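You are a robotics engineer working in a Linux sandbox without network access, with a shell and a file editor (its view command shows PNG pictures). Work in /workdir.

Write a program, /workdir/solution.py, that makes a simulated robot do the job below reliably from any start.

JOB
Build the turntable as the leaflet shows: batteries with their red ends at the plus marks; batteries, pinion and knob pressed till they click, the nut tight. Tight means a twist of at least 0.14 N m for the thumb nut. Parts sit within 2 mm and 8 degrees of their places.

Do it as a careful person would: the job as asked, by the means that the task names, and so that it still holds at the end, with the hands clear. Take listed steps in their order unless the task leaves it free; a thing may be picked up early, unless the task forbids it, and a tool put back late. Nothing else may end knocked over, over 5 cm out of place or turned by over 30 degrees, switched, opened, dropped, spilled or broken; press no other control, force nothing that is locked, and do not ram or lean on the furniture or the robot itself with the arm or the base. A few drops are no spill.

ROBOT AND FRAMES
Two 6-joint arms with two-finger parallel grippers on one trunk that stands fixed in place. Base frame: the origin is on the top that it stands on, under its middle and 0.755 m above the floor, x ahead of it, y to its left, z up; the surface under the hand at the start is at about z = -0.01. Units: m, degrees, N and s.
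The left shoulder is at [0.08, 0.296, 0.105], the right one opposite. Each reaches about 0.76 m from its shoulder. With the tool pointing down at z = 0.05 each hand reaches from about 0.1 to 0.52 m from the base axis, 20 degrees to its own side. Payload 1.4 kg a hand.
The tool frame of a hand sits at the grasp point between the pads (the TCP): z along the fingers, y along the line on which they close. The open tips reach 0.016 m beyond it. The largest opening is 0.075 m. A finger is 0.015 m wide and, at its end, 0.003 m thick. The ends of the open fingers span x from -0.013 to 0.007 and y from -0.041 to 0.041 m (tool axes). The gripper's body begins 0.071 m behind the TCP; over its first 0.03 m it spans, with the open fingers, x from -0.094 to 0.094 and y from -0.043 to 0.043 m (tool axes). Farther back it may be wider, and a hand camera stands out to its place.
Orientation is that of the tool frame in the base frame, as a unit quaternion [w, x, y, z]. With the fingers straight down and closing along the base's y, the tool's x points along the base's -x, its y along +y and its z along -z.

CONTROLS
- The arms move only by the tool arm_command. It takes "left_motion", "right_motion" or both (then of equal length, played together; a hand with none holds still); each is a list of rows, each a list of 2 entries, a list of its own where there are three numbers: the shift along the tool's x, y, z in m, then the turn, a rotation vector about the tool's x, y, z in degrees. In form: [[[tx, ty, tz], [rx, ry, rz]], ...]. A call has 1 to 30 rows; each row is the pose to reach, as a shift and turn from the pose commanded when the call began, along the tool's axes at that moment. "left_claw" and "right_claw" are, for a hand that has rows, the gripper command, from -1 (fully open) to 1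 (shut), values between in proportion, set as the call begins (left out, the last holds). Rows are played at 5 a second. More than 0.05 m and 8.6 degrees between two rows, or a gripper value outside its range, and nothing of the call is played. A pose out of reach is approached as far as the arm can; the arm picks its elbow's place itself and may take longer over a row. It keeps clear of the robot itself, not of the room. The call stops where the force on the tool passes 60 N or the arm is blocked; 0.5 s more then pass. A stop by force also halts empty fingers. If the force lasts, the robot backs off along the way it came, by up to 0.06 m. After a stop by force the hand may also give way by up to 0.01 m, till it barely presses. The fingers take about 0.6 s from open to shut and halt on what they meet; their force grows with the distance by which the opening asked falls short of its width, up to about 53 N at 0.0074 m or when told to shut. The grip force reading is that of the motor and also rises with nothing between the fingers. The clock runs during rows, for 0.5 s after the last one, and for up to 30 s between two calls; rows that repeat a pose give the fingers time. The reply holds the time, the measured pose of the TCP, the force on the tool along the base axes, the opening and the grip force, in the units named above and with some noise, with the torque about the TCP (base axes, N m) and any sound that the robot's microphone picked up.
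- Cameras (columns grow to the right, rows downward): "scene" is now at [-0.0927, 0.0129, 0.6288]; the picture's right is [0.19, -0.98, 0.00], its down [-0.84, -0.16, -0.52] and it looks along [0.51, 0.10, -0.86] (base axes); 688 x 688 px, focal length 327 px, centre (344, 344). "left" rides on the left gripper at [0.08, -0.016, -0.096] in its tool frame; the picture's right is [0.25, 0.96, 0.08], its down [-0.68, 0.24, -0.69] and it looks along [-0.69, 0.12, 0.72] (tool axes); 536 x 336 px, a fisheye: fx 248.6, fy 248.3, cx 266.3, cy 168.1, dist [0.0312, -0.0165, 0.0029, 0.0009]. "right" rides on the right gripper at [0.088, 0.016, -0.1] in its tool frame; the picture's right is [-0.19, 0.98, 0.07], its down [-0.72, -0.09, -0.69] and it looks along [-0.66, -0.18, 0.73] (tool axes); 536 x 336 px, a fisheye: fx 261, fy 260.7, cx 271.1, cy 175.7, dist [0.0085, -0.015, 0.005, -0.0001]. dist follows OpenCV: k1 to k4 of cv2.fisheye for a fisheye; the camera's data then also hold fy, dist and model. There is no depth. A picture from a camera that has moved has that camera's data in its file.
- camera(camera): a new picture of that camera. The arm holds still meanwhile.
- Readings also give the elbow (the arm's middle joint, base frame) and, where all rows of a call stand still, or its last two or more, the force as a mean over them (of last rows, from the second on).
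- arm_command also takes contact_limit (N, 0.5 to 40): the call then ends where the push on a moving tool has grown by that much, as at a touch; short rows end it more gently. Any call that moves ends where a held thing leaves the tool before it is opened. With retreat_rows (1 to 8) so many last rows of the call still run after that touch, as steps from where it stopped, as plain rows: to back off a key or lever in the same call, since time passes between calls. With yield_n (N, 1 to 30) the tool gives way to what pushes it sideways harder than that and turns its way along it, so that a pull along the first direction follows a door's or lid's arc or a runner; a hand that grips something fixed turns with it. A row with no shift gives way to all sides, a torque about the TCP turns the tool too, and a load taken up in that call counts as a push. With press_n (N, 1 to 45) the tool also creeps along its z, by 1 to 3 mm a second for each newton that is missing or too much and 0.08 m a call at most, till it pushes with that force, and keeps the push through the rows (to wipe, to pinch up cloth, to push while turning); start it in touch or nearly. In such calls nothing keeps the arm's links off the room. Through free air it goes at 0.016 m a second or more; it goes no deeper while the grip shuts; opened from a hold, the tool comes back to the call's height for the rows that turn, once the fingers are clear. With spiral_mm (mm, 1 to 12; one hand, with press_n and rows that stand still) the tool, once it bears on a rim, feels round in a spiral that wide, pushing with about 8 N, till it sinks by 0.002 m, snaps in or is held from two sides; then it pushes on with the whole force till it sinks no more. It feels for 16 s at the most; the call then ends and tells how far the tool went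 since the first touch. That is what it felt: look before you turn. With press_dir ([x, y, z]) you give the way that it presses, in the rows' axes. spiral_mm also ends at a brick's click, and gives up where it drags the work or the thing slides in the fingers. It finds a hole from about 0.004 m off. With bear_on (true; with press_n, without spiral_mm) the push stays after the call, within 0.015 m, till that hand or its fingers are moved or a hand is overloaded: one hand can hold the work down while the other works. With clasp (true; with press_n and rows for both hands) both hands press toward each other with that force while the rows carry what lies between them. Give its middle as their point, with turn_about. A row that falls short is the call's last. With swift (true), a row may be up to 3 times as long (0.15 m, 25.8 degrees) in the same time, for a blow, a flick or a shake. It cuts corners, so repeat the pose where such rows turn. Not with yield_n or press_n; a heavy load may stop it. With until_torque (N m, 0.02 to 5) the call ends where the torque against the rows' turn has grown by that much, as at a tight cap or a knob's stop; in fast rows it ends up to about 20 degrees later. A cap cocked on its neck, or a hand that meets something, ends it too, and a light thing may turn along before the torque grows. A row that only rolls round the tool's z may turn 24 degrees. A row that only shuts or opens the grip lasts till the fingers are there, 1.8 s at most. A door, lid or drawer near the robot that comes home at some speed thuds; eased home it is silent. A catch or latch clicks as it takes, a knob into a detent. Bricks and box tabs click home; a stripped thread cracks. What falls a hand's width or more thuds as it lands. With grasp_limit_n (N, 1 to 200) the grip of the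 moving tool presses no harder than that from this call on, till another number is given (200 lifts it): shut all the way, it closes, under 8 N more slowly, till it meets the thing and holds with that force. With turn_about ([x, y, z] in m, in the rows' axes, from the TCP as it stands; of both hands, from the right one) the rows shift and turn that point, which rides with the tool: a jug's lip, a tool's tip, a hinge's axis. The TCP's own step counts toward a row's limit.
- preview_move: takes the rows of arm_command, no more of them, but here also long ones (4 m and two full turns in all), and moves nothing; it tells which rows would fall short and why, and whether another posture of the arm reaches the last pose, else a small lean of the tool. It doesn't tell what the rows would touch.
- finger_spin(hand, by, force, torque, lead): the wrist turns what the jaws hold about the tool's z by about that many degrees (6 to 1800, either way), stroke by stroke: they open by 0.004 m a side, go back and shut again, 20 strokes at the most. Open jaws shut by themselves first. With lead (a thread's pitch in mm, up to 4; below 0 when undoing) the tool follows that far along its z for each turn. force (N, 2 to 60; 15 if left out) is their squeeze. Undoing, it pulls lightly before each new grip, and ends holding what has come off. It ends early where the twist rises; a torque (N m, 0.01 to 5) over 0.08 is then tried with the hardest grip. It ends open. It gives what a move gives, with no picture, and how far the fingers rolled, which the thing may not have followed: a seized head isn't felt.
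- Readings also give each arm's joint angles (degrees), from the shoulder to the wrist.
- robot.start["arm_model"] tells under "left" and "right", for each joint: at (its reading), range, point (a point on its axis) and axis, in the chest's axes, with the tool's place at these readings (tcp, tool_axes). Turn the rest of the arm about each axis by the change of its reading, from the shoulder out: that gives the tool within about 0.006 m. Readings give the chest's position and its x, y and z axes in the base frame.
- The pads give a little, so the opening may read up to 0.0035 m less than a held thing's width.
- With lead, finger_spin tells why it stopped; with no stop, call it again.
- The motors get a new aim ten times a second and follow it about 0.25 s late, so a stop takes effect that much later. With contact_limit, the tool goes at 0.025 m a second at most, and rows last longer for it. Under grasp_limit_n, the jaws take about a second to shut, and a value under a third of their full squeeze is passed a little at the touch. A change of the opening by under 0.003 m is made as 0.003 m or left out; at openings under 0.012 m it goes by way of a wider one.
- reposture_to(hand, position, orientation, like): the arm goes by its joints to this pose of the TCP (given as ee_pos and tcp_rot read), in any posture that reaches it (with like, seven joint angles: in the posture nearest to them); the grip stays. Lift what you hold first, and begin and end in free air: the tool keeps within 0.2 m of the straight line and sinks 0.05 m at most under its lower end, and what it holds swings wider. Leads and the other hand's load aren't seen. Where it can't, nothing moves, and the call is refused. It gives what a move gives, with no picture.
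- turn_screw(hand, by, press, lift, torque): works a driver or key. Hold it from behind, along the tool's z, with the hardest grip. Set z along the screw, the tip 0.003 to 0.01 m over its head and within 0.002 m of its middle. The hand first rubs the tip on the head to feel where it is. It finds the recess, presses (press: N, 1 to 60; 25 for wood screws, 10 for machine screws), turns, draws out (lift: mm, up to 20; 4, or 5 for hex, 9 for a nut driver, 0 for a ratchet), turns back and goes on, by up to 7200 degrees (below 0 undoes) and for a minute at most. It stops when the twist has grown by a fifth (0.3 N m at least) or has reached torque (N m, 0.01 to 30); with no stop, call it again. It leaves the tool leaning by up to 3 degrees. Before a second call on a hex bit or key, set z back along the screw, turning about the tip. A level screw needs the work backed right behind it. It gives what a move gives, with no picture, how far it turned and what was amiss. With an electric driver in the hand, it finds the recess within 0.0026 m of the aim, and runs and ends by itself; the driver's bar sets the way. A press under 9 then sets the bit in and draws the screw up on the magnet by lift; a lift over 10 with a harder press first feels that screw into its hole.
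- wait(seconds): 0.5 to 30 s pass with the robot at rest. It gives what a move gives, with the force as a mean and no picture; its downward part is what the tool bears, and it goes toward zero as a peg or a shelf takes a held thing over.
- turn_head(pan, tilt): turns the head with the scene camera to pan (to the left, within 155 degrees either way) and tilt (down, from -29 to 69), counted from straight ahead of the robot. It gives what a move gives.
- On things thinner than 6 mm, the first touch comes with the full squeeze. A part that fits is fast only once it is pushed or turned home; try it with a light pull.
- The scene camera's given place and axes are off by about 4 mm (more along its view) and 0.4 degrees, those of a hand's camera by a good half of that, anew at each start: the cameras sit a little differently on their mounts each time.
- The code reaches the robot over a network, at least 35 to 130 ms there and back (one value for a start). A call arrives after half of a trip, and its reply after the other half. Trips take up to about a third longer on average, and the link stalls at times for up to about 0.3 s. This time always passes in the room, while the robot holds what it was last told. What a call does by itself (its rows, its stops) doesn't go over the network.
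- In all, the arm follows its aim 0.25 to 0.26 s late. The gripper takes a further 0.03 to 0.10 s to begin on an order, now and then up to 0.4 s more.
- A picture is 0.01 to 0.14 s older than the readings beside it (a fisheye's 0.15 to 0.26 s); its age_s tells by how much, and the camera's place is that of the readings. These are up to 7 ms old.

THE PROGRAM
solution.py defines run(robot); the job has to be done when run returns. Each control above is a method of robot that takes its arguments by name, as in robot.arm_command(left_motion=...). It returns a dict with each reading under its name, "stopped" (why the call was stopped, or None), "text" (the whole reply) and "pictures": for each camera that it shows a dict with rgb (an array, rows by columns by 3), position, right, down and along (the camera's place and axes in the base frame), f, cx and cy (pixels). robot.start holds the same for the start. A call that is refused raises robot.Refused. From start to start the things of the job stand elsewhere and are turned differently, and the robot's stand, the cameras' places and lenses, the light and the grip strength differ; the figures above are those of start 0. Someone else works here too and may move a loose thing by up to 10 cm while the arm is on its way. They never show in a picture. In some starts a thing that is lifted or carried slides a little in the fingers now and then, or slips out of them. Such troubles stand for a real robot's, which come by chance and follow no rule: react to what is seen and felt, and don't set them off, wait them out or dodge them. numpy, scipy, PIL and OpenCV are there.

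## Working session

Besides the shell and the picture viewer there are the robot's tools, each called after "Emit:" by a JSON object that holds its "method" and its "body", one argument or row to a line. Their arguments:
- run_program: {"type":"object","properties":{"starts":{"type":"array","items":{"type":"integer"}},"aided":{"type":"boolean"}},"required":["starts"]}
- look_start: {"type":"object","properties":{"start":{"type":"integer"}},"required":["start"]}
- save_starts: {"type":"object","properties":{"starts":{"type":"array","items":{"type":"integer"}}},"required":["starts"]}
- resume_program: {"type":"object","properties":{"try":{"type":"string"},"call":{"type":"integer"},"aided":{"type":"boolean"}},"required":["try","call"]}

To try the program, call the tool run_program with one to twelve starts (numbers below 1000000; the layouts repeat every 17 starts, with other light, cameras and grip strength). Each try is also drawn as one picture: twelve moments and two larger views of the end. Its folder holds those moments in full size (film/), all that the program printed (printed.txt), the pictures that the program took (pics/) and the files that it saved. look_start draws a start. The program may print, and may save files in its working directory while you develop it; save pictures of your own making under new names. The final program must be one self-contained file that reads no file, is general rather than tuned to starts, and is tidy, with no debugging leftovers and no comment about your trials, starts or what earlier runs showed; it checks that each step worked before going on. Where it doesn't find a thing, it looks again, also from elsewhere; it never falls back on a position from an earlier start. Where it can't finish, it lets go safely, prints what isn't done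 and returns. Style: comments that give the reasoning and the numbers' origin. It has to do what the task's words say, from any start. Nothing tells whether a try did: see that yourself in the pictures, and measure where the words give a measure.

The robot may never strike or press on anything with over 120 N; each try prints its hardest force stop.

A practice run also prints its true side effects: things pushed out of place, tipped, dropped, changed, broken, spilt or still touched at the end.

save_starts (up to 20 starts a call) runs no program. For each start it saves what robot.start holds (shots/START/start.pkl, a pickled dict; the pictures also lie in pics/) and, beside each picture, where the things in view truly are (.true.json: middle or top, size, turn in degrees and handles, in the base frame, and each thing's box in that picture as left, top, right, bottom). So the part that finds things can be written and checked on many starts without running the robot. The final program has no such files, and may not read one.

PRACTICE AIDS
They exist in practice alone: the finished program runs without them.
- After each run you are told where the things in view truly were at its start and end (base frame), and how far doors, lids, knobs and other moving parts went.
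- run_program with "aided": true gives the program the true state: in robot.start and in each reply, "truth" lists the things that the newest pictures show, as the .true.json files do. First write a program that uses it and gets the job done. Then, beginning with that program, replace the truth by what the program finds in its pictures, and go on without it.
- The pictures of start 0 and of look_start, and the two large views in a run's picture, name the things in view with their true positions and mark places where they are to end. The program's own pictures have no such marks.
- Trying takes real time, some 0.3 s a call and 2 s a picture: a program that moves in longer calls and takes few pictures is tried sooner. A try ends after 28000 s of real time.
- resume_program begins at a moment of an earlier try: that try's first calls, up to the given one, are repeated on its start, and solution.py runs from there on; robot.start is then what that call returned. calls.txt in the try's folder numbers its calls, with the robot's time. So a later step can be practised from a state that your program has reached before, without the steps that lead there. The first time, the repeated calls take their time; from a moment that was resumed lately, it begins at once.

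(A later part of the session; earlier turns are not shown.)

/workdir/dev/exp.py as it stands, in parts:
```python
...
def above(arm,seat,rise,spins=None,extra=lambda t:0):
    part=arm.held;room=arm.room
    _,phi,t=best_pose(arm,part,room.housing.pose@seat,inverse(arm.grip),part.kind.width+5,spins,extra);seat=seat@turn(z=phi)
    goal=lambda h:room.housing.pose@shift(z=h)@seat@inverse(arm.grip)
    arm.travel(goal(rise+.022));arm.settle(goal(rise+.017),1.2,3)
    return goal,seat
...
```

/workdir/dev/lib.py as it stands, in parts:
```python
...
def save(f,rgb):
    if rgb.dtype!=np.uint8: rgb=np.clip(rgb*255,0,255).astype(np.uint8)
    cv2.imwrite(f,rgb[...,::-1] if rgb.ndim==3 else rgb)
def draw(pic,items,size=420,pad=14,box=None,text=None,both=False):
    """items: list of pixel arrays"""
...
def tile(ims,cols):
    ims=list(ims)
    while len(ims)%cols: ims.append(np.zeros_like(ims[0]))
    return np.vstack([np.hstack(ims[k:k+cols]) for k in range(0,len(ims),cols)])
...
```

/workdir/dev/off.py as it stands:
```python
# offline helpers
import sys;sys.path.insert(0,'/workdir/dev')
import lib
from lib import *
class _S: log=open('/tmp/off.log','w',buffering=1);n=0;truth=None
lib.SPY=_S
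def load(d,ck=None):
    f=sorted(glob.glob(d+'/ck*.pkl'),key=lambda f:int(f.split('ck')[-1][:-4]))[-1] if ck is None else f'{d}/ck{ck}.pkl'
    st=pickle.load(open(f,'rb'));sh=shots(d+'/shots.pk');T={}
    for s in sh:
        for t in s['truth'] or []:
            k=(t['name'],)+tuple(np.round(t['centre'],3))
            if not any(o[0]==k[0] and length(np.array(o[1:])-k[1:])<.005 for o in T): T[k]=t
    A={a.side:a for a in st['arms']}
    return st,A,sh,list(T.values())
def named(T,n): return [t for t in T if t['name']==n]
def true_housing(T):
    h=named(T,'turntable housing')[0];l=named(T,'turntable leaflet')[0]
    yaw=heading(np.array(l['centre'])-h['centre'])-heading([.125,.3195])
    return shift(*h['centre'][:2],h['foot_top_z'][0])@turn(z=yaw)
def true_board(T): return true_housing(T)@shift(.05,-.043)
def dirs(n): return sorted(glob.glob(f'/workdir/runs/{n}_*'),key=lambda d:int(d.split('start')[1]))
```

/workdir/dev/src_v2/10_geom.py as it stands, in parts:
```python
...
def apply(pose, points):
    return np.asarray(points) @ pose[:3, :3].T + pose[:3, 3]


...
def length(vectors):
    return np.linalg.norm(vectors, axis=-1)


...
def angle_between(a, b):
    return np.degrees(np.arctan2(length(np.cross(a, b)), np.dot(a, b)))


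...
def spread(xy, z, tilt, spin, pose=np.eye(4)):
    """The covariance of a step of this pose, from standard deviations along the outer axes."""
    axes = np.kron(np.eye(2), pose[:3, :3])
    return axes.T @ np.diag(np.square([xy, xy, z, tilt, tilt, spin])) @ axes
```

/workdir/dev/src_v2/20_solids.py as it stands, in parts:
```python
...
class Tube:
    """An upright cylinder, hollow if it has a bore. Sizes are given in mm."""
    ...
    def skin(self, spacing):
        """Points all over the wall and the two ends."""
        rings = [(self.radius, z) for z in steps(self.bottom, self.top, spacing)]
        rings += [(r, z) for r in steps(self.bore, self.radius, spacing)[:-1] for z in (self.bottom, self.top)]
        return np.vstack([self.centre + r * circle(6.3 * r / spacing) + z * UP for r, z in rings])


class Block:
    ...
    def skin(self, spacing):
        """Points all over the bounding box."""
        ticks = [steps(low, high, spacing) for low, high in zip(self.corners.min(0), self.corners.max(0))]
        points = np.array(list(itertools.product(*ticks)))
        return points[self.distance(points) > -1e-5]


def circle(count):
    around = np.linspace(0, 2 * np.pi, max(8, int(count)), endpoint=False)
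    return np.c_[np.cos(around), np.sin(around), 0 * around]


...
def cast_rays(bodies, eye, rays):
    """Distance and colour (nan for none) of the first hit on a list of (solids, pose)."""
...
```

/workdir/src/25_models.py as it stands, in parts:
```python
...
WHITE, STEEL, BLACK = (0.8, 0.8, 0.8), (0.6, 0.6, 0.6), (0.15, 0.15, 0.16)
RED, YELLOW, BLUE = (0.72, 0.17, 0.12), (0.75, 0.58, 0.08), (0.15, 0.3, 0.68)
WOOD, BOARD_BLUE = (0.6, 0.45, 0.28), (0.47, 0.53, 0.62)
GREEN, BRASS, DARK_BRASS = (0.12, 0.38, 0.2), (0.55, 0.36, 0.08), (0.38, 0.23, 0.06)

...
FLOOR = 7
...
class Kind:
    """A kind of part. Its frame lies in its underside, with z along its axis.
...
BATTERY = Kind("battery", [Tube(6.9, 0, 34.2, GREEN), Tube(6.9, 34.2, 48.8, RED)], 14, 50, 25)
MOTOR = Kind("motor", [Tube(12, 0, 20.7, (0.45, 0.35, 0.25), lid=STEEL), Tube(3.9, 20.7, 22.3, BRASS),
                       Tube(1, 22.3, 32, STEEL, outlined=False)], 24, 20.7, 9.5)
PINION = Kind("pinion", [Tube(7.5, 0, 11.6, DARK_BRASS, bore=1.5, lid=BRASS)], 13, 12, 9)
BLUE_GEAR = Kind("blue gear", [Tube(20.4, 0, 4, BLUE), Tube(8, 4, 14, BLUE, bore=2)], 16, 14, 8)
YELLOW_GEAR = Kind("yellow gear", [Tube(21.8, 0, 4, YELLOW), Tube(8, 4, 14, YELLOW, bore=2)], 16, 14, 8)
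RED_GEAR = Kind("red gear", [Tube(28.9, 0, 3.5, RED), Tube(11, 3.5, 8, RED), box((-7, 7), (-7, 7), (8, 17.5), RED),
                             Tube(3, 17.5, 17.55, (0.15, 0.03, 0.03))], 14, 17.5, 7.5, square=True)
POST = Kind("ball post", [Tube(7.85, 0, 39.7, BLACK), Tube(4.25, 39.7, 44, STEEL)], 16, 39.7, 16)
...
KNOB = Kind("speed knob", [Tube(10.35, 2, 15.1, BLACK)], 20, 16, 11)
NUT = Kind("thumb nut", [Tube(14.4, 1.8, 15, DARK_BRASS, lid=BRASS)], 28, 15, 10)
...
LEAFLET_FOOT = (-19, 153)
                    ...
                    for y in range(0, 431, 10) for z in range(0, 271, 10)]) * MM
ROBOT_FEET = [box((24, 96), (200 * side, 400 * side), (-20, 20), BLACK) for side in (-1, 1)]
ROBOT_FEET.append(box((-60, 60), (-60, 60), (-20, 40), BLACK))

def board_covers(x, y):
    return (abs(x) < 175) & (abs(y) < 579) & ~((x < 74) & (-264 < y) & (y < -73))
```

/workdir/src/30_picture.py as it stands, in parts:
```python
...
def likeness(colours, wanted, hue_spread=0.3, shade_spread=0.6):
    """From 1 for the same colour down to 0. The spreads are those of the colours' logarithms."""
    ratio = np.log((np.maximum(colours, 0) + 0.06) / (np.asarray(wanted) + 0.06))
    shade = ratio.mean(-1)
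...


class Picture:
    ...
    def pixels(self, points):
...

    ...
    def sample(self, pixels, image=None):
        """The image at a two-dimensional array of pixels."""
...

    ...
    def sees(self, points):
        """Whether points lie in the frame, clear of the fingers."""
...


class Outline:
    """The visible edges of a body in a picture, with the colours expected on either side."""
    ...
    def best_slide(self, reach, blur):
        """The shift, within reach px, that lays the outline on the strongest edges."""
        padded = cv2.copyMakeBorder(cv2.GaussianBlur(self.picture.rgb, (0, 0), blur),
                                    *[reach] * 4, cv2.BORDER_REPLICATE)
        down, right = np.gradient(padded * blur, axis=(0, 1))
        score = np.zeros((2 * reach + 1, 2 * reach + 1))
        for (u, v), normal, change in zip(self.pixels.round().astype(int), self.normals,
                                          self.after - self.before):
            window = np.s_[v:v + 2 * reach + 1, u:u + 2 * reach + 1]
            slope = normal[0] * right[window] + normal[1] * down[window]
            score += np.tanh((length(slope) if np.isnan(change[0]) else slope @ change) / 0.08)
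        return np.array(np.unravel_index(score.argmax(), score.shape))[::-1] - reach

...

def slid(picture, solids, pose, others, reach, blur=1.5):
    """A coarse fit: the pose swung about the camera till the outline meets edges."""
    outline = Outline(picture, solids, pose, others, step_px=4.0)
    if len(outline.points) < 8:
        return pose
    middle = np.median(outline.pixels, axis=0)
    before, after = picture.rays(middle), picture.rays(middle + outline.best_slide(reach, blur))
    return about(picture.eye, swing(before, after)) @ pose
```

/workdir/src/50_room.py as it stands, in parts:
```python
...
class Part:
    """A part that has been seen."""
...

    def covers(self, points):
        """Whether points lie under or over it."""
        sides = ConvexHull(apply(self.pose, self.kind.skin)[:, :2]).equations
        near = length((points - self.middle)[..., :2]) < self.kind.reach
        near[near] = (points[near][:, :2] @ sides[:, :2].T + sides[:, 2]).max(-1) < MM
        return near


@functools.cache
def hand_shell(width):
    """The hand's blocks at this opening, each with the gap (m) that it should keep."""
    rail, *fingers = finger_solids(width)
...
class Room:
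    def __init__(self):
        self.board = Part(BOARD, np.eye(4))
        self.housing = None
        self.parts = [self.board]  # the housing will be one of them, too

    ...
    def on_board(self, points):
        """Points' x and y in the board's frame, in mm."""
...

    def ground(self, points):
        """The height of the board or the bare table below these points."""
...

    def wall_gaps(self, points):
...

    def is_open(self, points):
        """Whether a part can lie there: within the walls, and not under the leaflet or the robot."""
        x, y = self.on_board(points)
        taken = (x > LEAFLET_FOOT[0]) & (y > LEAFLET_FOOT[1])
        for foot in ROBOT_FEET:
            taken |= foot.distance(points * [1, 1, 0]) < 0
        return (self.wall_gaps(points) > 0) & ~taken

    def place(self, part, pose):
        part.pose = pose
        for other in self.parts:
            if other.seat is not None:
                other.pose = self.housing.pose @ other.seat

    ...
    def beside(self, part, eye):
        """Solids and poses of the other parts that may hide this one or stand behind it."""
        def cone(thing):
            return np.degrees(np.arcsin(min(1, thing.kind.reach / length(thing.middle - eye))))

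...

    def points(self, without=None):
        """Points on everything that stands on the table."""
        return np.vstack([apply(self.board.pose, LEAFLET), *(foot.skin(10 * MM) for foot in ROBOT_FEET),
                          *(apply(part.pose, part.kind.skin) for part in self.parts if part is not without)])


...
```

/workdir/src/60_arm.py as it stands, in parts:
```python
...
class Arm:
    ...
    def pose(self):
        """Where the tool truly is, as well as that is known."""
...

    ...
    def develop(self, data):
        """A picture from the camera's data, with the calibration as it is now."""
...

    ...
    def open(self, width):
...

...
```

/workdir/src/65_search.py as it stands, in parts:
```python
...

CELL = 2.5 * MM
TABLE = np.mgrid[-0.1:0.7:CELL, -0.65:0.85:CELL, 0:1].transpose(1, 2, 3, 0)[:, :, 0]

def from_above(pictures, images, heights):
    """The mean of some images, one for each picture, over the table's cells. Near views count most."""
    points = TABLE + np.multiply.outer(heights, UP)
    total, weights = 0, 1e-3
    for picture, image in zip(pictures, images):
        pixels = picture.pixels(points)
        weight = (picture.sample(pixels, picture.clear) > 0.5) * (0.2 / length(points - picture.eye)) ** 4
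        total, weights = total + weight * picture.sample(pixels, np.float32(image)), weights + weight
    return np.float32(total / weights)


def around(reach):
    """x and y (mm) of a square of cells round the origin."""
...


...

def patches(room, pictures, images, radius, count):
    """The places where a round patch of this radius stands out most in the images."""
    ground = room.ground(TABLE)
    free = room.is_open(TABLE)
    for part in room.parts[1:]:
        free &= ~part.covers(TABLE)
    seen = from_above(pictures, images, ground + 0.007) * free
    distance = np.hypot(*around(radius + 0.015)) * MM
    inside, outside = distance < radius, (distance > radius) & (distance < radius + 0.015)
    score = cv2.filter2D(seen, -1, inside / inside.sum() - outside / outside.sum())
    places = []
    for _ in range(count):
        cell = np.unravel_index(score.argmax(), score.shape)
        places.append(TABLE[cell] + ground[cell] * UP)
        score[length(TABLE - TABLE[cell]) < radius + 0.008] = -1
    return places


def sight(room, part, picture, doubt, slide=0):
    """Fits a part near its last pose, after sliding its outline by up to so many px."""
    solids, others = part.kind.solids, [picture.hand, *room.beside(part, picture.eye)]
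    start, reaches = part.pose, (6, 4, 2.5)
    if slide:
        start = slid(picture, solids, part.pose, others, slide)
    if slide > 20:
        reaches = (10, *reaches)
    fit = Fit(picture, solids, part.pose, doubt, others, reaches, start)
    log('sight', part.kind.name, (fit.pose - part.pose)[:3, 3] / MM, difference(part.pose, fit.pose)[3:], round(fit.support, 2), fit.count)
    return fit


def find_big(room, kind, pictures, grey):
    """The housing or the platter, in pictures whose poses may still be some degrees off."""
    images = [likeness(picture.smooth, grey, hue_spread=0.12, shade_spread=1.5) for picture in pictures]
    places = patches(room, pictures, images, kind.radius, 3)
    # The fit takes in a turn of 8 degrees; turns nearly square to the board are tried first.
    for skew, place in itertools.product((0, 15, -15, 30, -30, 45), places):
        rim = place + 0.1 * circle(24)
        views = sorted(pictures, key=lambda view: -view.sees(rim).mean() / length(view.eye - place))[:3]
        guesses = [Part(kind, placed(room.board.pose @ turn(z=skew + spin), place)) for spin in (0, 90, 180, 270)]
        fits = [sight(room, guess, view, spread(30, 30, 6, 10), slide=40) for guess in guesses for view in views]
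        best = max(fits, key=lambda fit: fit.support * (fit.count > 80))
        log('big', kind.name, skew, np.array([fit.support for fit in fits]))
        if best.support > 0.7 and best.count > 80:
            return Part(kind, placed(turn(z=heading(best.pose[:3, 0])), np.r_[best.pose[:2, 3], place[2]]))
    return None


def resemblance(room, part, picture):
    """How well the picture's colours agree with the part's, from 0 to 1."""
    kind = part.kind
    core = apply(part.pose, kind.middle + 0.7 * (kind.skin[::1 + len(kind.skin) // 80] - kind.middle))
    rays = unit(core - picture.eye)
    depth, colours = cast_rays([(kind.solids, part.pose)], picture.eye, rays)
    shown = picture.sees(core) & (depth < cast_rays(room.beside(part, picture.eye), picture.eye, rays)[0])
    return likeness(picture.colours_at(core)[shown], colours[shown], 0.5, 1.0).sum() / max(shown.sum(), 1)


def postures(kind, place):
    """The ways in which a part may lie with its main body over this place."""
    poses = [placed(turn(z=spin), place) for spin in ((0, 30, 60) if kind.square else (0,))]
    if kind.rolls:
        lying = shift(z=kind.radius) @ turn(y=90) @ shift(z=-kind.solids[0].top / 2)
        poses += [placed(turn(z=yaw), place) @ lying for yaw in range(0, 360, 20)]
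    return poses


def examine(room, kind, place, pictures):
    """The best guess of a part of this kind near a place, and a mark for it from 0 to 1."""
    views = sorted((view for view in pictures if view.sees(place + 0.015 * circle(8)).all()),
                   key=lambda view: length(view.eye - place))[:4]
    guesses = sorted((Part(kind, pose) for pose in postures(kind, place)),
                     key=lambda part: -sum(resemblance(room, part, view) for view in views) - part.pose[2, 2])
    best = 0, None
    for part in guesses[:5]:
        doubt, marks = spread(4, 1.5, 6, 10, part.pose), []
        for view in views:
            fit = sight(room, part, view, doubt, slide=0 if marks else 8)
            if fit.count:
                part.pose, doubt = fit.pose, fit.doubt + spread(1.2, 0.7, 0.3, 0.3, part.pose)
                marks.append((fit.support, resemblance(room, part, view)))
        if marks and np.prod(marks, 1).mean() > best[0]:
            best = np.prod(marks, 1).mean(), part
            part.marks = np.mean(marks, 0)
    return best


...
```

View /tmp/m.png

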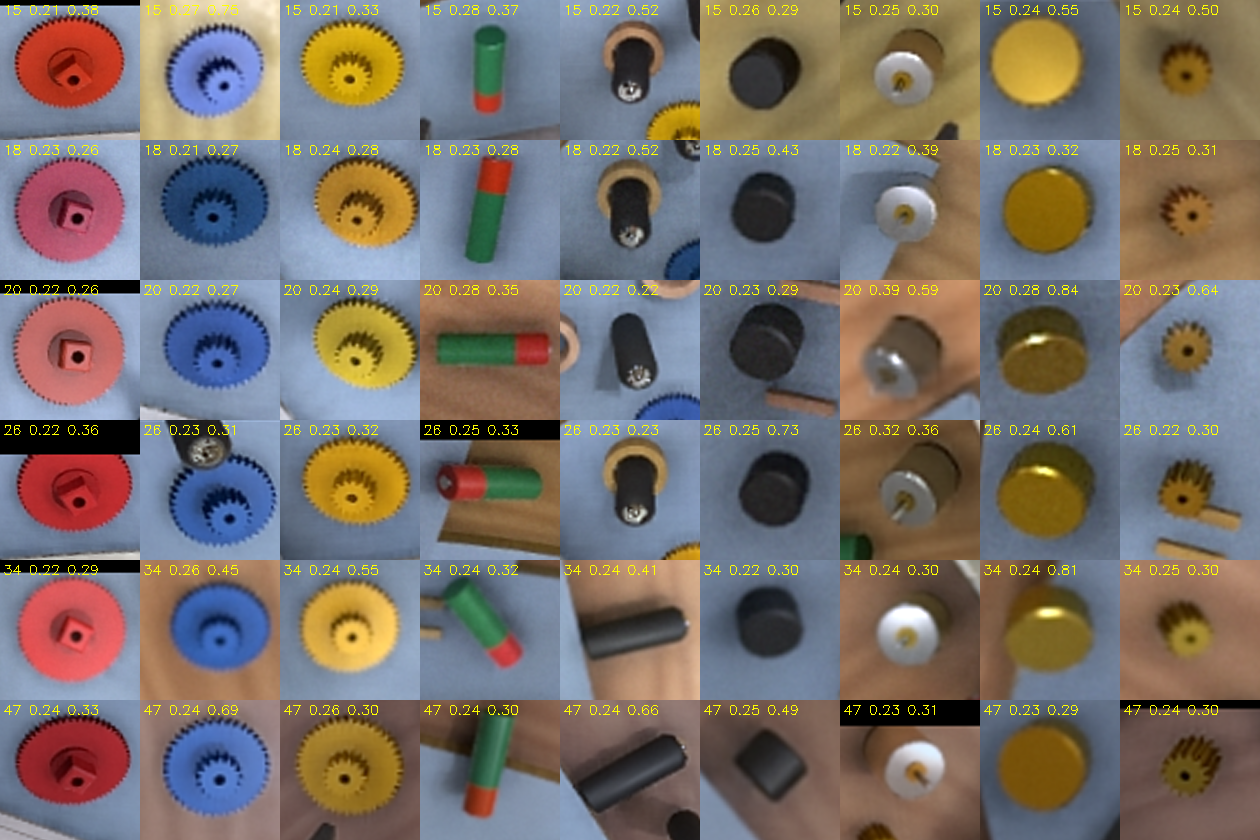

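```bash
cd /workdir && cat > /tmp/a.py <<'E'
import sys;sys.path.insert(0,'/workdir/dev')
from off import *
xs=np.arange(.18,-.12,-.001);ys=np.arange(.5,-.5,-.001);out=[]
for z in(0,.02):
  G=np.stack([*np.meshgrid(xs,ys,indexing='ij'),np.zeros((len(xs),len(ys)))+z],-1)
  S=0;W=1e-6
  for d in dirs('030')[3:7]:
    st,A,sh,T=load(d)
    for s in sh:
        p=A[s['cam']].develop(s);px=p.pixels(G);w=(p.sample(px,p.clear).clip(0,1)*(.25/length(G-p.eye))**6)[...,None];S=S+w*p.sample(px);W=W+w
  m=np.ascontiguousarray(np.clip(np.sqrt(np.maximum(S/W,0))*270,0,255).astype(np.uint8))
  for v in np.arange(-.4,.41,.1):
    u=int(round((.5-v)/.001));cv2.line(m,(u,0),(u,999),(0,255,0),1);cv2.putText(m,'%.1f'%v,(u+2,12),0,.4,(255,255,0))
    u=int(round((.18-v)/.001));cv2.line(m,(0,u),(1999,u),(0,255,0),1);cv2.putText(m,'%.1f'%v,(2,u-2),0,.4,(255,255,0))
  out.append(m)
st,A,sh,T=load('runs/030_start12');P=[A[s['cam']].develop(s) for s in sh];r=[]
for c in([.114,.184,0],[.119,-.354,0],[0,0,0]):
    c=np.array(c);v=min((v for v in P if v.sees(c+.015*circle(8)).all()),key=lambda v:length(v.eye-c));px=v.pixels(c);r.append(draw(v,[v.pixels(f.corners) for f in ROBOT_FEET],333,0,[px-100,px+100]))
out.append(np.pad(np.hstack(r),((0,0),(0,1),(0,0))))
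save('/tmp/m.png',np.vstack(out))
E
python /tmp/a.py
```

```text
(no output)
```

View /tmp/m.png

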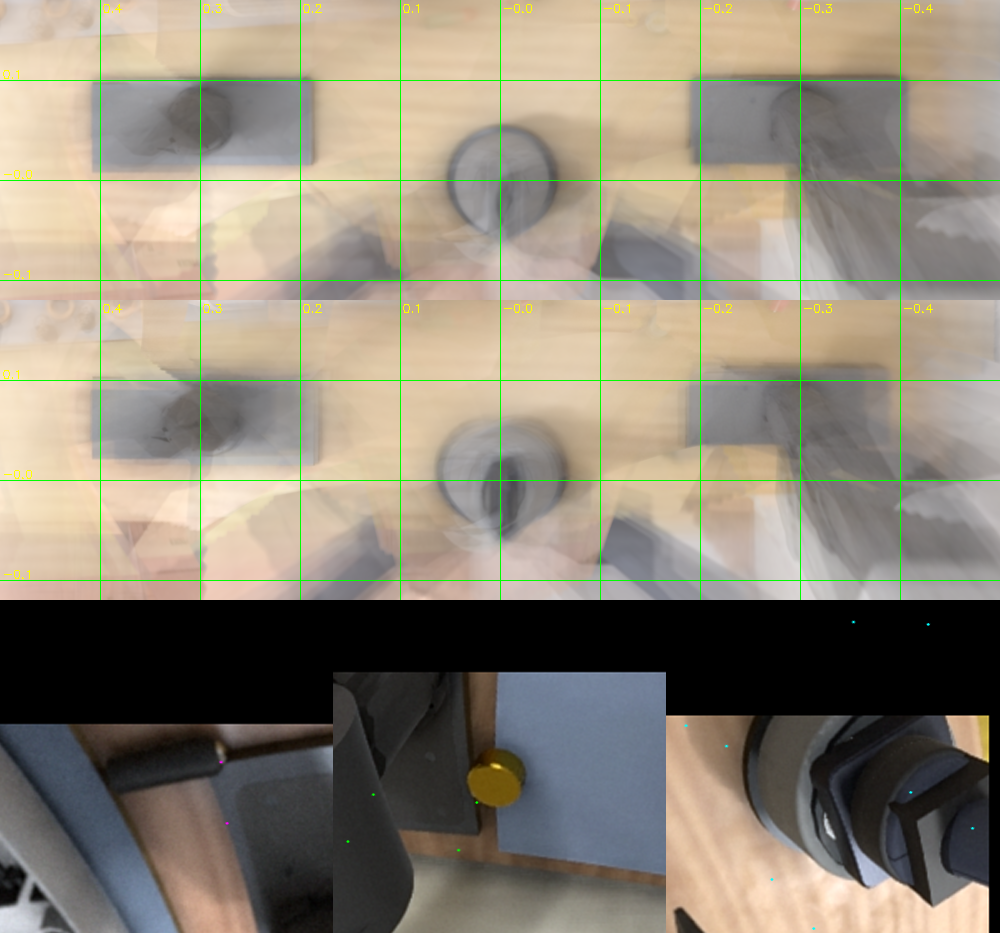

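```bash
cd /workdir && python - <<'E'
p='src/25_models.py';s=open(p).read()
a=s.index('ROBOT_FEET = [');b=s.index('\n\ndef board_covers')
s=s[:a]+'''# The robot's feet, in the base frame.
FEET = Kind("feet", [Tube(55, -10, 40, BLACK),
                     *(box((17, 104), (190 * side, 405 * side), (-10, 0), BLACK) for side in (-1, 1)),
                     *(box((24, 96), (198 * side, 398 * side), (0, 20), BLACK) for side in (-1, 1)),
                     *(Tube(35, 20, 60, BLACK, (60, 299 * side)) for side in (-1, 1))])
'''+s[b:]
s=s.replace('''MOTOR = Kind("motor", [Tube(12, 0, 20.7, (0.45, 0.35, 0.25), lid=STEEL),''','''MOTOR = Kind("motor", [Tube(12, 0, 20.7, (0.45, 0.35, 0.25), lid=(0.7, 0.7, 0.75)),''')
s=s.replace('''RED, YELLOW, BLUE = (0.72, 0.17, 0.12), (0.75, 0.58, 0.08), (0.15, 0.3, 0.68)''','''RED, YELLOW, BLUE = (0.74, 0.22, 0.2), (0.8, 0.62, 0.12), (0.22, 0.38, 0.72)''')
s=s.replace("(0.12, 0.38, 0.2), (0.55, 0.36, 0.08), (0.38, 0.23, 0.06)","(0.14, 0.42, 0.24), (0.62, 0.45, 0.12), (0.38, 0.26, 0.06)")
open(p,'w').write(s)
p='src/50_room.py';s=open(p).read()
a=s.index('\n    def covers');b=s.index('\n\n@functools.cache')
s=s[:a]+s[b:]
s=s.replace("self.parts = [self.board]  #","self.parts = [self.board, Part(FEET, np.eye(4))]  #")
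a=s.index('        """Whether a part can lie there');b=s.index('    def place(self')
s=s[:a]+'''        """Whether a part can lie there: within the walls, and not under the leaflet."""
        x, y = self.on_board(points)
        return (self.wall_gaps(points) > 0) & ((x < LEAFLET_FOOT[0]) | (y < LEAFLET_FOOT[1]))

'''+s[b:]
s=s.replace(" *(foot.skin(10 * MM) for foot in ROBOT_FEET),\n","\n")
s=s.replace('''            return np.degrees(np.arcsin(min(1, thing.kind.reach / length(thing.middle - eye))))''','''            share = thing.kind.reach / length(thing.middle - eye)
            return np.degrees(np.arcsin(share)) if share < 1 else 180''')
open(p,'w').write(s)

p='src/65_search.py';s=open(p).read()
s=s.replace('''    """The mean of some images, one for each picture, over the table's cells. Near views count most."""''','''    """The mean of some images, one for each picture, over the table's cells.

    Near views count most, and nan stands for pixels that tell nothing.
    """''')
s=s.replace('''        weight = (picture.sample(pixels, picture.clear) > 0.5) * (0.2 / length(points - picture.eye)) ** 4
        total, weights = total + weight * picture.sample(pixels, np.float32(image)), weights + weight
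''','''        values = picture.sample(pixels, np.float32(np.where(picture.clear > 0.5, image, np.nan)))
        weight = ~np.isnan(values) * (0.2 / length(points - picture.eye)) ** 4
        total, weights = total + weight * np.nan_to_num(values), weights + weight
''').replace("total, weights = 0, 1e-3","total, weights = 0, 0.02")
a=s.index('def patches');b=s.index('def sight(')
s=s[:a]+'''def patches(room, seen, radius, count):
    """The places where a round patch of this radius stands out most in a view from above."""
    distance = np.hypot(*around(radius + 0.015)) * MM
    inside, outside = distance < radius, (distance > radius) & (distance < radius + 0.015)
    score = cv2.filter2D(seen * room.is_open(TABLE), -1, inside / inside.sum() - outside / outside.sum())
    places = []
    for _ in range(count):
        place = TABLE[np.unravel_index(score.argmax(), score.shape)]
        places.append(place + room.ground(place) * UP)
        score[length(TABLE - place) < radius + 0.012] = -1
    return places


def blotted(cells, shape):
    """A mask of this shape that covers a cloud of cells and the small gaps between them."""
    cells, mask = cells.round().astype(int), np.zeros(shape, np.uint8)
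    mask[tuple(cells[((cells >= 0) & (cells < shape)).all(1)].T)] = 1
    return cv2.morphologyEx(mask, cv2.MORPH_CLOSE, None)


'''+s[b:]
s=s.replace("places = patches(room, pictures, images, kind.radius, 3)","places = patches(room, from_above(pictures, images, room.level + FLOOR * MM), kind.radius, 3)")
a=s.index('def examine')
s=s[:a]+'''def near_views(pictures, place):
    """Up to three pictures that show a place from about as near as any does."""
    views = sorted((view for view in pictures if view.sees(place + 0.015 * circle(8)).all()),
                   key=lambda view: length(view.eye - place))
    return [view for view in views[:3] if length(view.eye - place) < 1.5 * length(views[0].eye - place)]


def rate(room, part, views):
    """Fits a guess to some pictures, and gives it a mark from 0 to 1."""
    doubt, marks, counts = spread(5, 1.5, 6, 10, part.pose), [0], [1]
    for view in views:
        fit = sight(room, part, view, doubt, slide=10 if view is views[0] else 4)
        marks.append(fit.support * np.sqrt(resemblance(room, part, fit.pose, view)))
        counts.append(fit.count)
        if view is views[0] or fit.support > 0.5:
            part.pose, doubt = fit.pose, fit.doubt + spread(1.5, 0.7, 0.3, 0.3, part.pose)
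    return np.average(marks, weights=counts)


def examine(room, kind, place, pictures):
    """The mark and the best guess for a part of this kind near a place."""
    views = near_views(pictures, place)
    guesses = [Part(kind, pose) for pose in postures(kind, place)]
    guesses.sort(key=lambda part: -sum(resemblance(room, part, part.pose, view) + part.pose[2, 2] for view in views))
    return max(((rate(room, part, views), part) for part in guesses[:6]), key=lambda entry: entry[0])


def search(room, kind, pictures):
    """The mark and the best guess for a part of this kind that isn't known yet."""
    body, known, images = kind.solids[0], room.points(without=room.board), []
    for view in pictures:
        hidden = cv2.resize(blotted(view.pixels(known)[:, ::-1] / 4 - 0.4, view.size[::-1] // 4), view.size)
        images.append(np.where(hidden, np.nan, likeness(view.smooth, body.shades[1], 0.5, 0.9) * view.standing_out))
    # At this height there is the body, whether it stands or lies.
    seen = from_above(pictures, images, room.ground(TABLE) + min(body.top, 2 * body.radius) - 2 * MM)
    seen *= 1 - blotted((known - TABLE[0, 0])[:, :2] / CELL, seen.shape)
    found = [examine(room, kind, place, pictures) for place in patches(room, seen, body.radius, 6)]
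    log('search', kind.name, *[f'{mark:.2f} {part.middle * 1e3}' for mark, part in found])
    return max(found, key=lambda entry: entry[0])
'''
s=s.replace('''def resemblance(room, part, picture):
    """How well the picture's colours agree with the part's, from 0 to 1."""''','''def resemblance(room, part, pose, picture):
    """How well the picture's colours agree with those of the part at this pose, from 0 to 1."""''').replace("core = apply(part.pose, kind.middle","core = apply(pose, kind.middle").replace("cast_rays([(kind.solids, part.pose)], picture.eye, rays)","cast_rays([(kind.solids, pose)], picture.eye, rays)")
open(p,'w').write(s)
E
cat >> dev/off.py <<'E'
def survey_data(d):
    st,A,sh,T=load(d);room=st['room'];room.parts=[room.board,Part(FEET,np.eye(4))]+[p for p in room.parts if p.kind.name in('housing','platter')]
    return st,A,room,T,[A[s['cam']].develop(s) for s in sh[2:]]
E
cat > dev/tf.py <<'E'
import sys;sys.path.insert(0,'/workdir/dev')
from off import *
KIT=[(RED_GEAR,1),(BLUE_GEAR,1),(YELLOW_GEAR,1),(BATTERY,3),(POST,4),(KNOB,1),(NUT,1),(MOTOR,1),(PINION,1)]
for d in sys.argv[1:]:
    st,A,room,T,P=survey_data('runs/030_start'+d);t0=time.time();o=[]
    for kind,n in KIT:
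        tr=named(T,kind.name);o.append(kind.name[:4].upper())
        for i in range(n):
            m,p=search(room,kind,P)
            t=min(tr,key=lambda t:length(t['centre']-p.middle));e=length(t['centre']-p.middle)*1e3;ti=angle_between(p.pose[:3,2],UP)
            if kind is BATTERY: ti=abs(90-ti)
            o.append(f"{m:.2f}"+(f"e{e:.0f}"+(f"t{ti:.0f}/{t['tilt']}" if max(ti,t['tilt'])>4 else '') if e<25 else 'X'))
            if e<25: room.parts.append(p)
    print(d,len(P),round(time.time()-t0),*o);print('    false',[round(float(search(room,k,P)[0]),2) for k,n in KIT])
E
python dev/tf.py 18 47 12 15 > /tmp/o1 & python dev/tf.py 34 26 20 23 >/tmp/o2; wait; cat /tmp/o1 /tmp/o2
```

```text
18 62 60 RED  0.63e3 BLUE 0.81e5 YELL 0.64e4 BATT 0.90e2 0.83e2 0.78e2 BALL 0.94e3 0.90e2 0.83e1 0.82e4 SPEE 0.98e3 THUM 0.48e2 MOTO 0.18X PINI 0.65e3
    false [0.11, 0.12, 0.07, 0.12, 0.31, 0.4, 0.24, 0.18, 0.15]
47 62 54 RED  0.76e3 BLUE 0.89e3 YELL 0.56e0 BATT 0.62e2 0.41e11 0.37e11t1/21 BALL 0.84e3 0.86e2 0.67e1 0.57e4t89/90 SPEE 0.49e3t0/90 THUM 0.81e4 MOTO 0.69e2 PINI 0.84e3
    false [0.08, 0.11, 0.12, 0.24, 0.49, 0.52, 0.13, 0.23, 0.3]
12 47 46 RED  0.72e3 BLUE 0.85e4 YELL 0.66e3 BATT 0.80e2 0.79e4 0.70e3 BALL 0.91e2 0.84e3 0.82e4 0.52e9t88/90 SPEE 0.96e2 THUM 0.79e2 MOTO 0.72e2 PINI 0.67e2
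    false [0.1, 0.11, 0.06, 0.2, 0.38, 0.28, 0.21, 0.43, 0.15]
15 62 48 RED  0.69e2 BLUE 0.80e5 YELL 0.78e2 BATT 0.87e2 0.85e3 0.80e2 BALL 0.85e3 0.83e2 0.82e2 0.79e1 SPEE 0.92e2 THUM 0.59e3 MOTO 0.79e2 PINI 0.84e2
    false [0.1, 0.08, 0.09, 0.25, 0.42, 0.43, 0.2, 0.16, 0.14]
34 61 60 RED  0.72e3 BLUE 0.85e5 YELL 0.62e2 BATT 0.78e3 0.77e3 0.63e2 BALL 0.84e3 0.81e2 0.68e2 0.42e11t89/90 SPEE 0.91e4 THUM 0.80e4 MOTO 0.65e2 PINI 0.77e1
    false [0.1, 0.11, 0.05, 0.19, 0.4, 0.29, 0.17, 0.13, 0.21]
26 61 57 RED  0.81e4 BLUE 0.71e8t5/0 YELL 0.82e4 BATT 0.71e2 0.67e3 0.52e4t6/15 BALL 0.86e4 0.85e7 0.80e5 0.77e3 SPEE 0.97e2 THUM 0.82e2 MOTO 0.82e2 PINI 0.84e1
    false [0.12, 0.14, 0.07, 0.18, 0.41, 0.35, 0.31, 0.17, 0.18]
20 62 51 RED  0.68e3 BLUE 0.87e5 YELL 0.61e5 BATT 0.88e3 0.85e2 0.80e4 BALL 0.86e2 0.82e2 0.81e4 0.69e2 SPEE 0.94e4 THUM 0.76e4 MOTO 0.54e1 PINI 0.61e1
    false [0.12, 0.11, 0.08, 0.16, 0.17, 0.35, 0.15, 0.25, 0.15]
23 49 47 RED  0.61e3 BLUE 0.84e5 YELL 0.81e1 BATT 0.68e4 0.60e3 0.40e7t3/21 BALL 0.94e3 0.87e6 0.80e2 0.71e3 SPEE 0.76e3 THUM 0.63e4 MOTO 0.68e4 PINI 0.75e1
    false [0.14, 0.14, 0.15, 0.31, 0.33, 0.39, 0.25, 0.19, 0.43]
```

```bash
cd /workdir && python - <<'E'
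p='src/30_picture.py';s=open(p).read()
a=s.index('        padded = cv2.copyMakeBorder');b=s.index('            window = np.s_')
s=s[:a]+'''        pixels = self.pixels.round().astype(int)
        low, high = pixels.min(0), pixels.max(0)
        crop = self.picture.sample(np.mgrid[low[0] - reach:high[0] + reach + 1, low[1] - reach:high[1] + reach + 1].T)
        down, right = np.gradient(cv2.GaussianBlur(crop, (0, 0), blur) * blur, axis=(0, 1))
        score = np.zeros((2 * reach + 1, 2 * reach + 1))
        for (u, v), normal, change in zip(pixels - low, self.normals, self.after - self.before):
'''+s[b:]
s=s.replace("reach, blur=1.5)","reach, blur=1.4)")
open(p,'w').write(s)
p='src/65_search.py';s=open(p).read()
a=s.index('def rate(');b=s.index('def search(')
s=s[:a]+'''def rate(room, part, views):
    """Fits a guess to some pictures, and gives it a mark from 0 to 1."""
    if not views:
        return 0
    # The guess may be off by much of the part's length, but hardly in height.
    part.pose = sight(room, part, views[0], spread(20, 1.5, 6, 10, part.pose), slide=18).pose
    doubt, marks, counts = spread(5, 2, 8, 10, part.pose), [0], [1]
    for view in views:
        fit = sight(room, part, view, doubt, slide=5)
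        marks.append(fit.support * np.sqrt(resemblance(room, part, fit.pose, view)))
        counts.append(fit.count)
        if view is views[0] or fit.support > 0.5:
            part.pose, doubt = fit.pose, fit.doubt + spread(1.5, 0.7, 0.3, 0.3, part.pose)
    return np.average(marks, weights=counts)


def examine(room, kind, place, pictures):
    """The mark and the best guess for a part of this kind near a place."""
    views = near_views(pictures, place)
    guesses = [Part(kind, pose) for pose in postures(kind, place)]
    return max(((rate(room, part, views), part) for part in guesses), key=lambda entry: entry[0])


'''+s[b:]
a=s.index('    found = [examine(')
s=s[:a]+'''    best = 0, None
    for place in patches(room, seen, body.radius, 12):
        best = max(best, examine(room, kind, place, pictures), key=lambda entry: entry[0])
        log('search', kind.name, place * 1e3, best[0])
        if best[0] > SURE:
            break
    return best
'''
s=s.replace("CELL = 2.5 * MM\n","SURE = 0.6\nCELL = 2.5 * MM\n").replace("range(0, 360, 20)]","range(0, 360, 30)]")
open(p,'w').write(s)
E
cat > dev/tf.py <<'E'
import sys;sys.path.insert(0,'/workdir/dev')
from off import *
KIT=[(RED_GEAR,1),(BLUE_GEAR,1),(YELLOW_GEAR,1),(BATTERY,3),(POST,4),(KNOB,1),(NUT,1),(MOTOR,1),(PINION,1)]
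for d in sys.argv[1:]:
    st,A,room,T,P=survey_data('runs/030_start'+d);t0=time.time();o=[];ims=[];E=[]
    for kind,n in KIT:
        tr=named(T,kind.name);o.append(kind.name[:4].upper())
        for i in range(n):
            m,p=search(room,kind,P)
            t=min(tr,key=lambda t:length(t['centre']-p.middle));e=length(t['centre']-p.middle)*1e3;ti=angle_between(p.pose[:3,2],UP)
            if kind is BATTERY: ti=abs(90-ti)
            o.append(f"{m:.2f}"+(f"e{e:.0f}"+(f"t{ti:.0f}/{t['tilt']}" if max(ti,t['tilt'])>4 else '') if e<25 else 'X'))
            if m<.62:
                for v in near_views(P,p.middle)[:2]: ims.append(draw(v,[Outline(v,kind.solids,sight(room,p,v,spread(2,1,.3,.3),4).pose,[v.hand,*room.beside(p,v.eye)]).pixels],200,10,text=d+' '+o[-1]))
            if e<25: room.parts.append(p);E.append((kind.name,(p.middle-t['centre'])*1e3))
    print(d,len(P),round(time.time()-t0),*o);pickle.dump((ims,E),open(f'/tmp/tf{d}.pkl','wb'));pickle.dump(st,open(f'/tmp/room{d}.pkl','wb'))
E
cat > dev/tf.sh <<'E'
python dev/tf.py 18 47 12 15 > /tmp/o1 & python dev/tf.py 34 26 20 23 >/tmp/o2; wait; cat /tmp/o1 /tmp/o2
python - <<'F'
import sys;sys.path.insert(0,'/workdir/dev')
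from off import *
D=[pickle.load(open(f,'rb')) for f in glob.glob('/tmp/tf*.pkl')];E=sum([d[1] for d in D],[])
save('/tmp/m.png',tile(sum([d[0] for d in D],[])[:36],6))
for n in dict(E): e=np.array([v for k,v in E if k==n]);print(n,e.mean(0),e.std(0))
F
E
bash dev/tf.sh
```

```text
18 62 46 RED  0.63e3 BLUE 0.79e5 YELL 0.64e4 BATT 0.83e2 0.90e2 0.78e2 BALL 0.81e1 0.90e1 0.84e4 0.94e3 SPEE 0.98e4 THUM 0.55e4 MOTO 0.30X PINI 0.66e3
47 62 65 RED  0.76e3 BLUE 0.90e3 YELL 0.56e0 BATT 0.61e4 0.42e14 0.39e9t1/21 BALL 0.85e3 0.71e2t91/90 0.66e1 0.86e2 SPEE 0.81e2t96/90 THUM 0.79e4 MOTO 0.68e2 PINI 0.85e3
12 47 30 RED  0.75e3 BLUE 0.85e4 YELL 0.68e3 BATT 0.81e2 0.70e3 0.79e3 BALL 0.91e2 0.84e3 0.74e2t89/90 0.83e4 SPEE 0.96e3 THUM 0.77e3 MOTO 0.74e2 PINI 0.71e2
15 62 38 RED  0.69e2 BLUE 0.85e5 YELL 0.78e2 BATT 0.87e3 0.85e3 0.80e3 BALL 0.85e2 0.76e1 0.82e2 0.90e3 SPEE 0.92e2 THUM 0.61e3 MOTO 0.80e2 PINI 0.85e2
34 61 38 RED  0.74e4 BLUE 0.86e5 YELL 0.64e3 BATT 0.65e1 0.78e3 0.80e2 BALL 0.81e2 0.67e2 0.85e3 0.69e3t86/90 SPEE 0.93e4 THUM 0.78e4 MOTO 0.65e2 PINI 0.78e1
26 61 48 RED  0.80e4 BLUE 0.75e7t5/0 YELL 0.84e4 BATT 0.71e1 0.67e3 0.36e10t1/15 BALL 0.84e7 0.80e2 0.76e3 0.81e5 SPEE 0.97e3 THUM 0.84e3 MOTO 0.81e2 PINI 0.83e1
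20 62 55 RED  0.67e3 BLUE 0.84e5 YELL 0.62e5 BATT 0.85e2 0.80e4 0.86e3 BALL 0.87e2 0.73e2 0.82e2 0.84e4 SPEE 0.95e4 THUM 0.80e4 MOTO 0.58e2 PINI 0.59e1
23 49 51 RED  0.62e3 BLUE 0.84e5 YELL 0.81e1 BATT 0.69e3 0.71e4 0.44e11 BALL 0.87e6 0.94e3 0.80e2 0.72e21t92/0 SPEE 0.79e4 THUM 0.70e4 MOTO 0.67e4 PINI 0.71e1
red gear [-1.17  2.11 -0.86] [1.12 0.74 1.19]
blue gear [-3.15  3.06  1.  ] [1.06 1.66 0.71]
yellow gear [-1.27  1.85 -1.1 ] [0.86 1.55 1.  ]
battery [-0.58 -0.73 -1.19] [2.5  3.69 2.33]
ball post [-1.18  2.1  -0.87] [1.43 2.81 2.59]
speed knob [-0.42 -1.13 -2.12] [1.12 1.28 0.72]
thumb nut [-0.75 -1.71 -2.6 ] [1.44 0.8  0.46]
motor [ 0.43 -1.52 -0.44] [0.83 1.54 0.62]
pinion [ 0.1  -1.01  0.15] [0.82 0.5  1.32]
```

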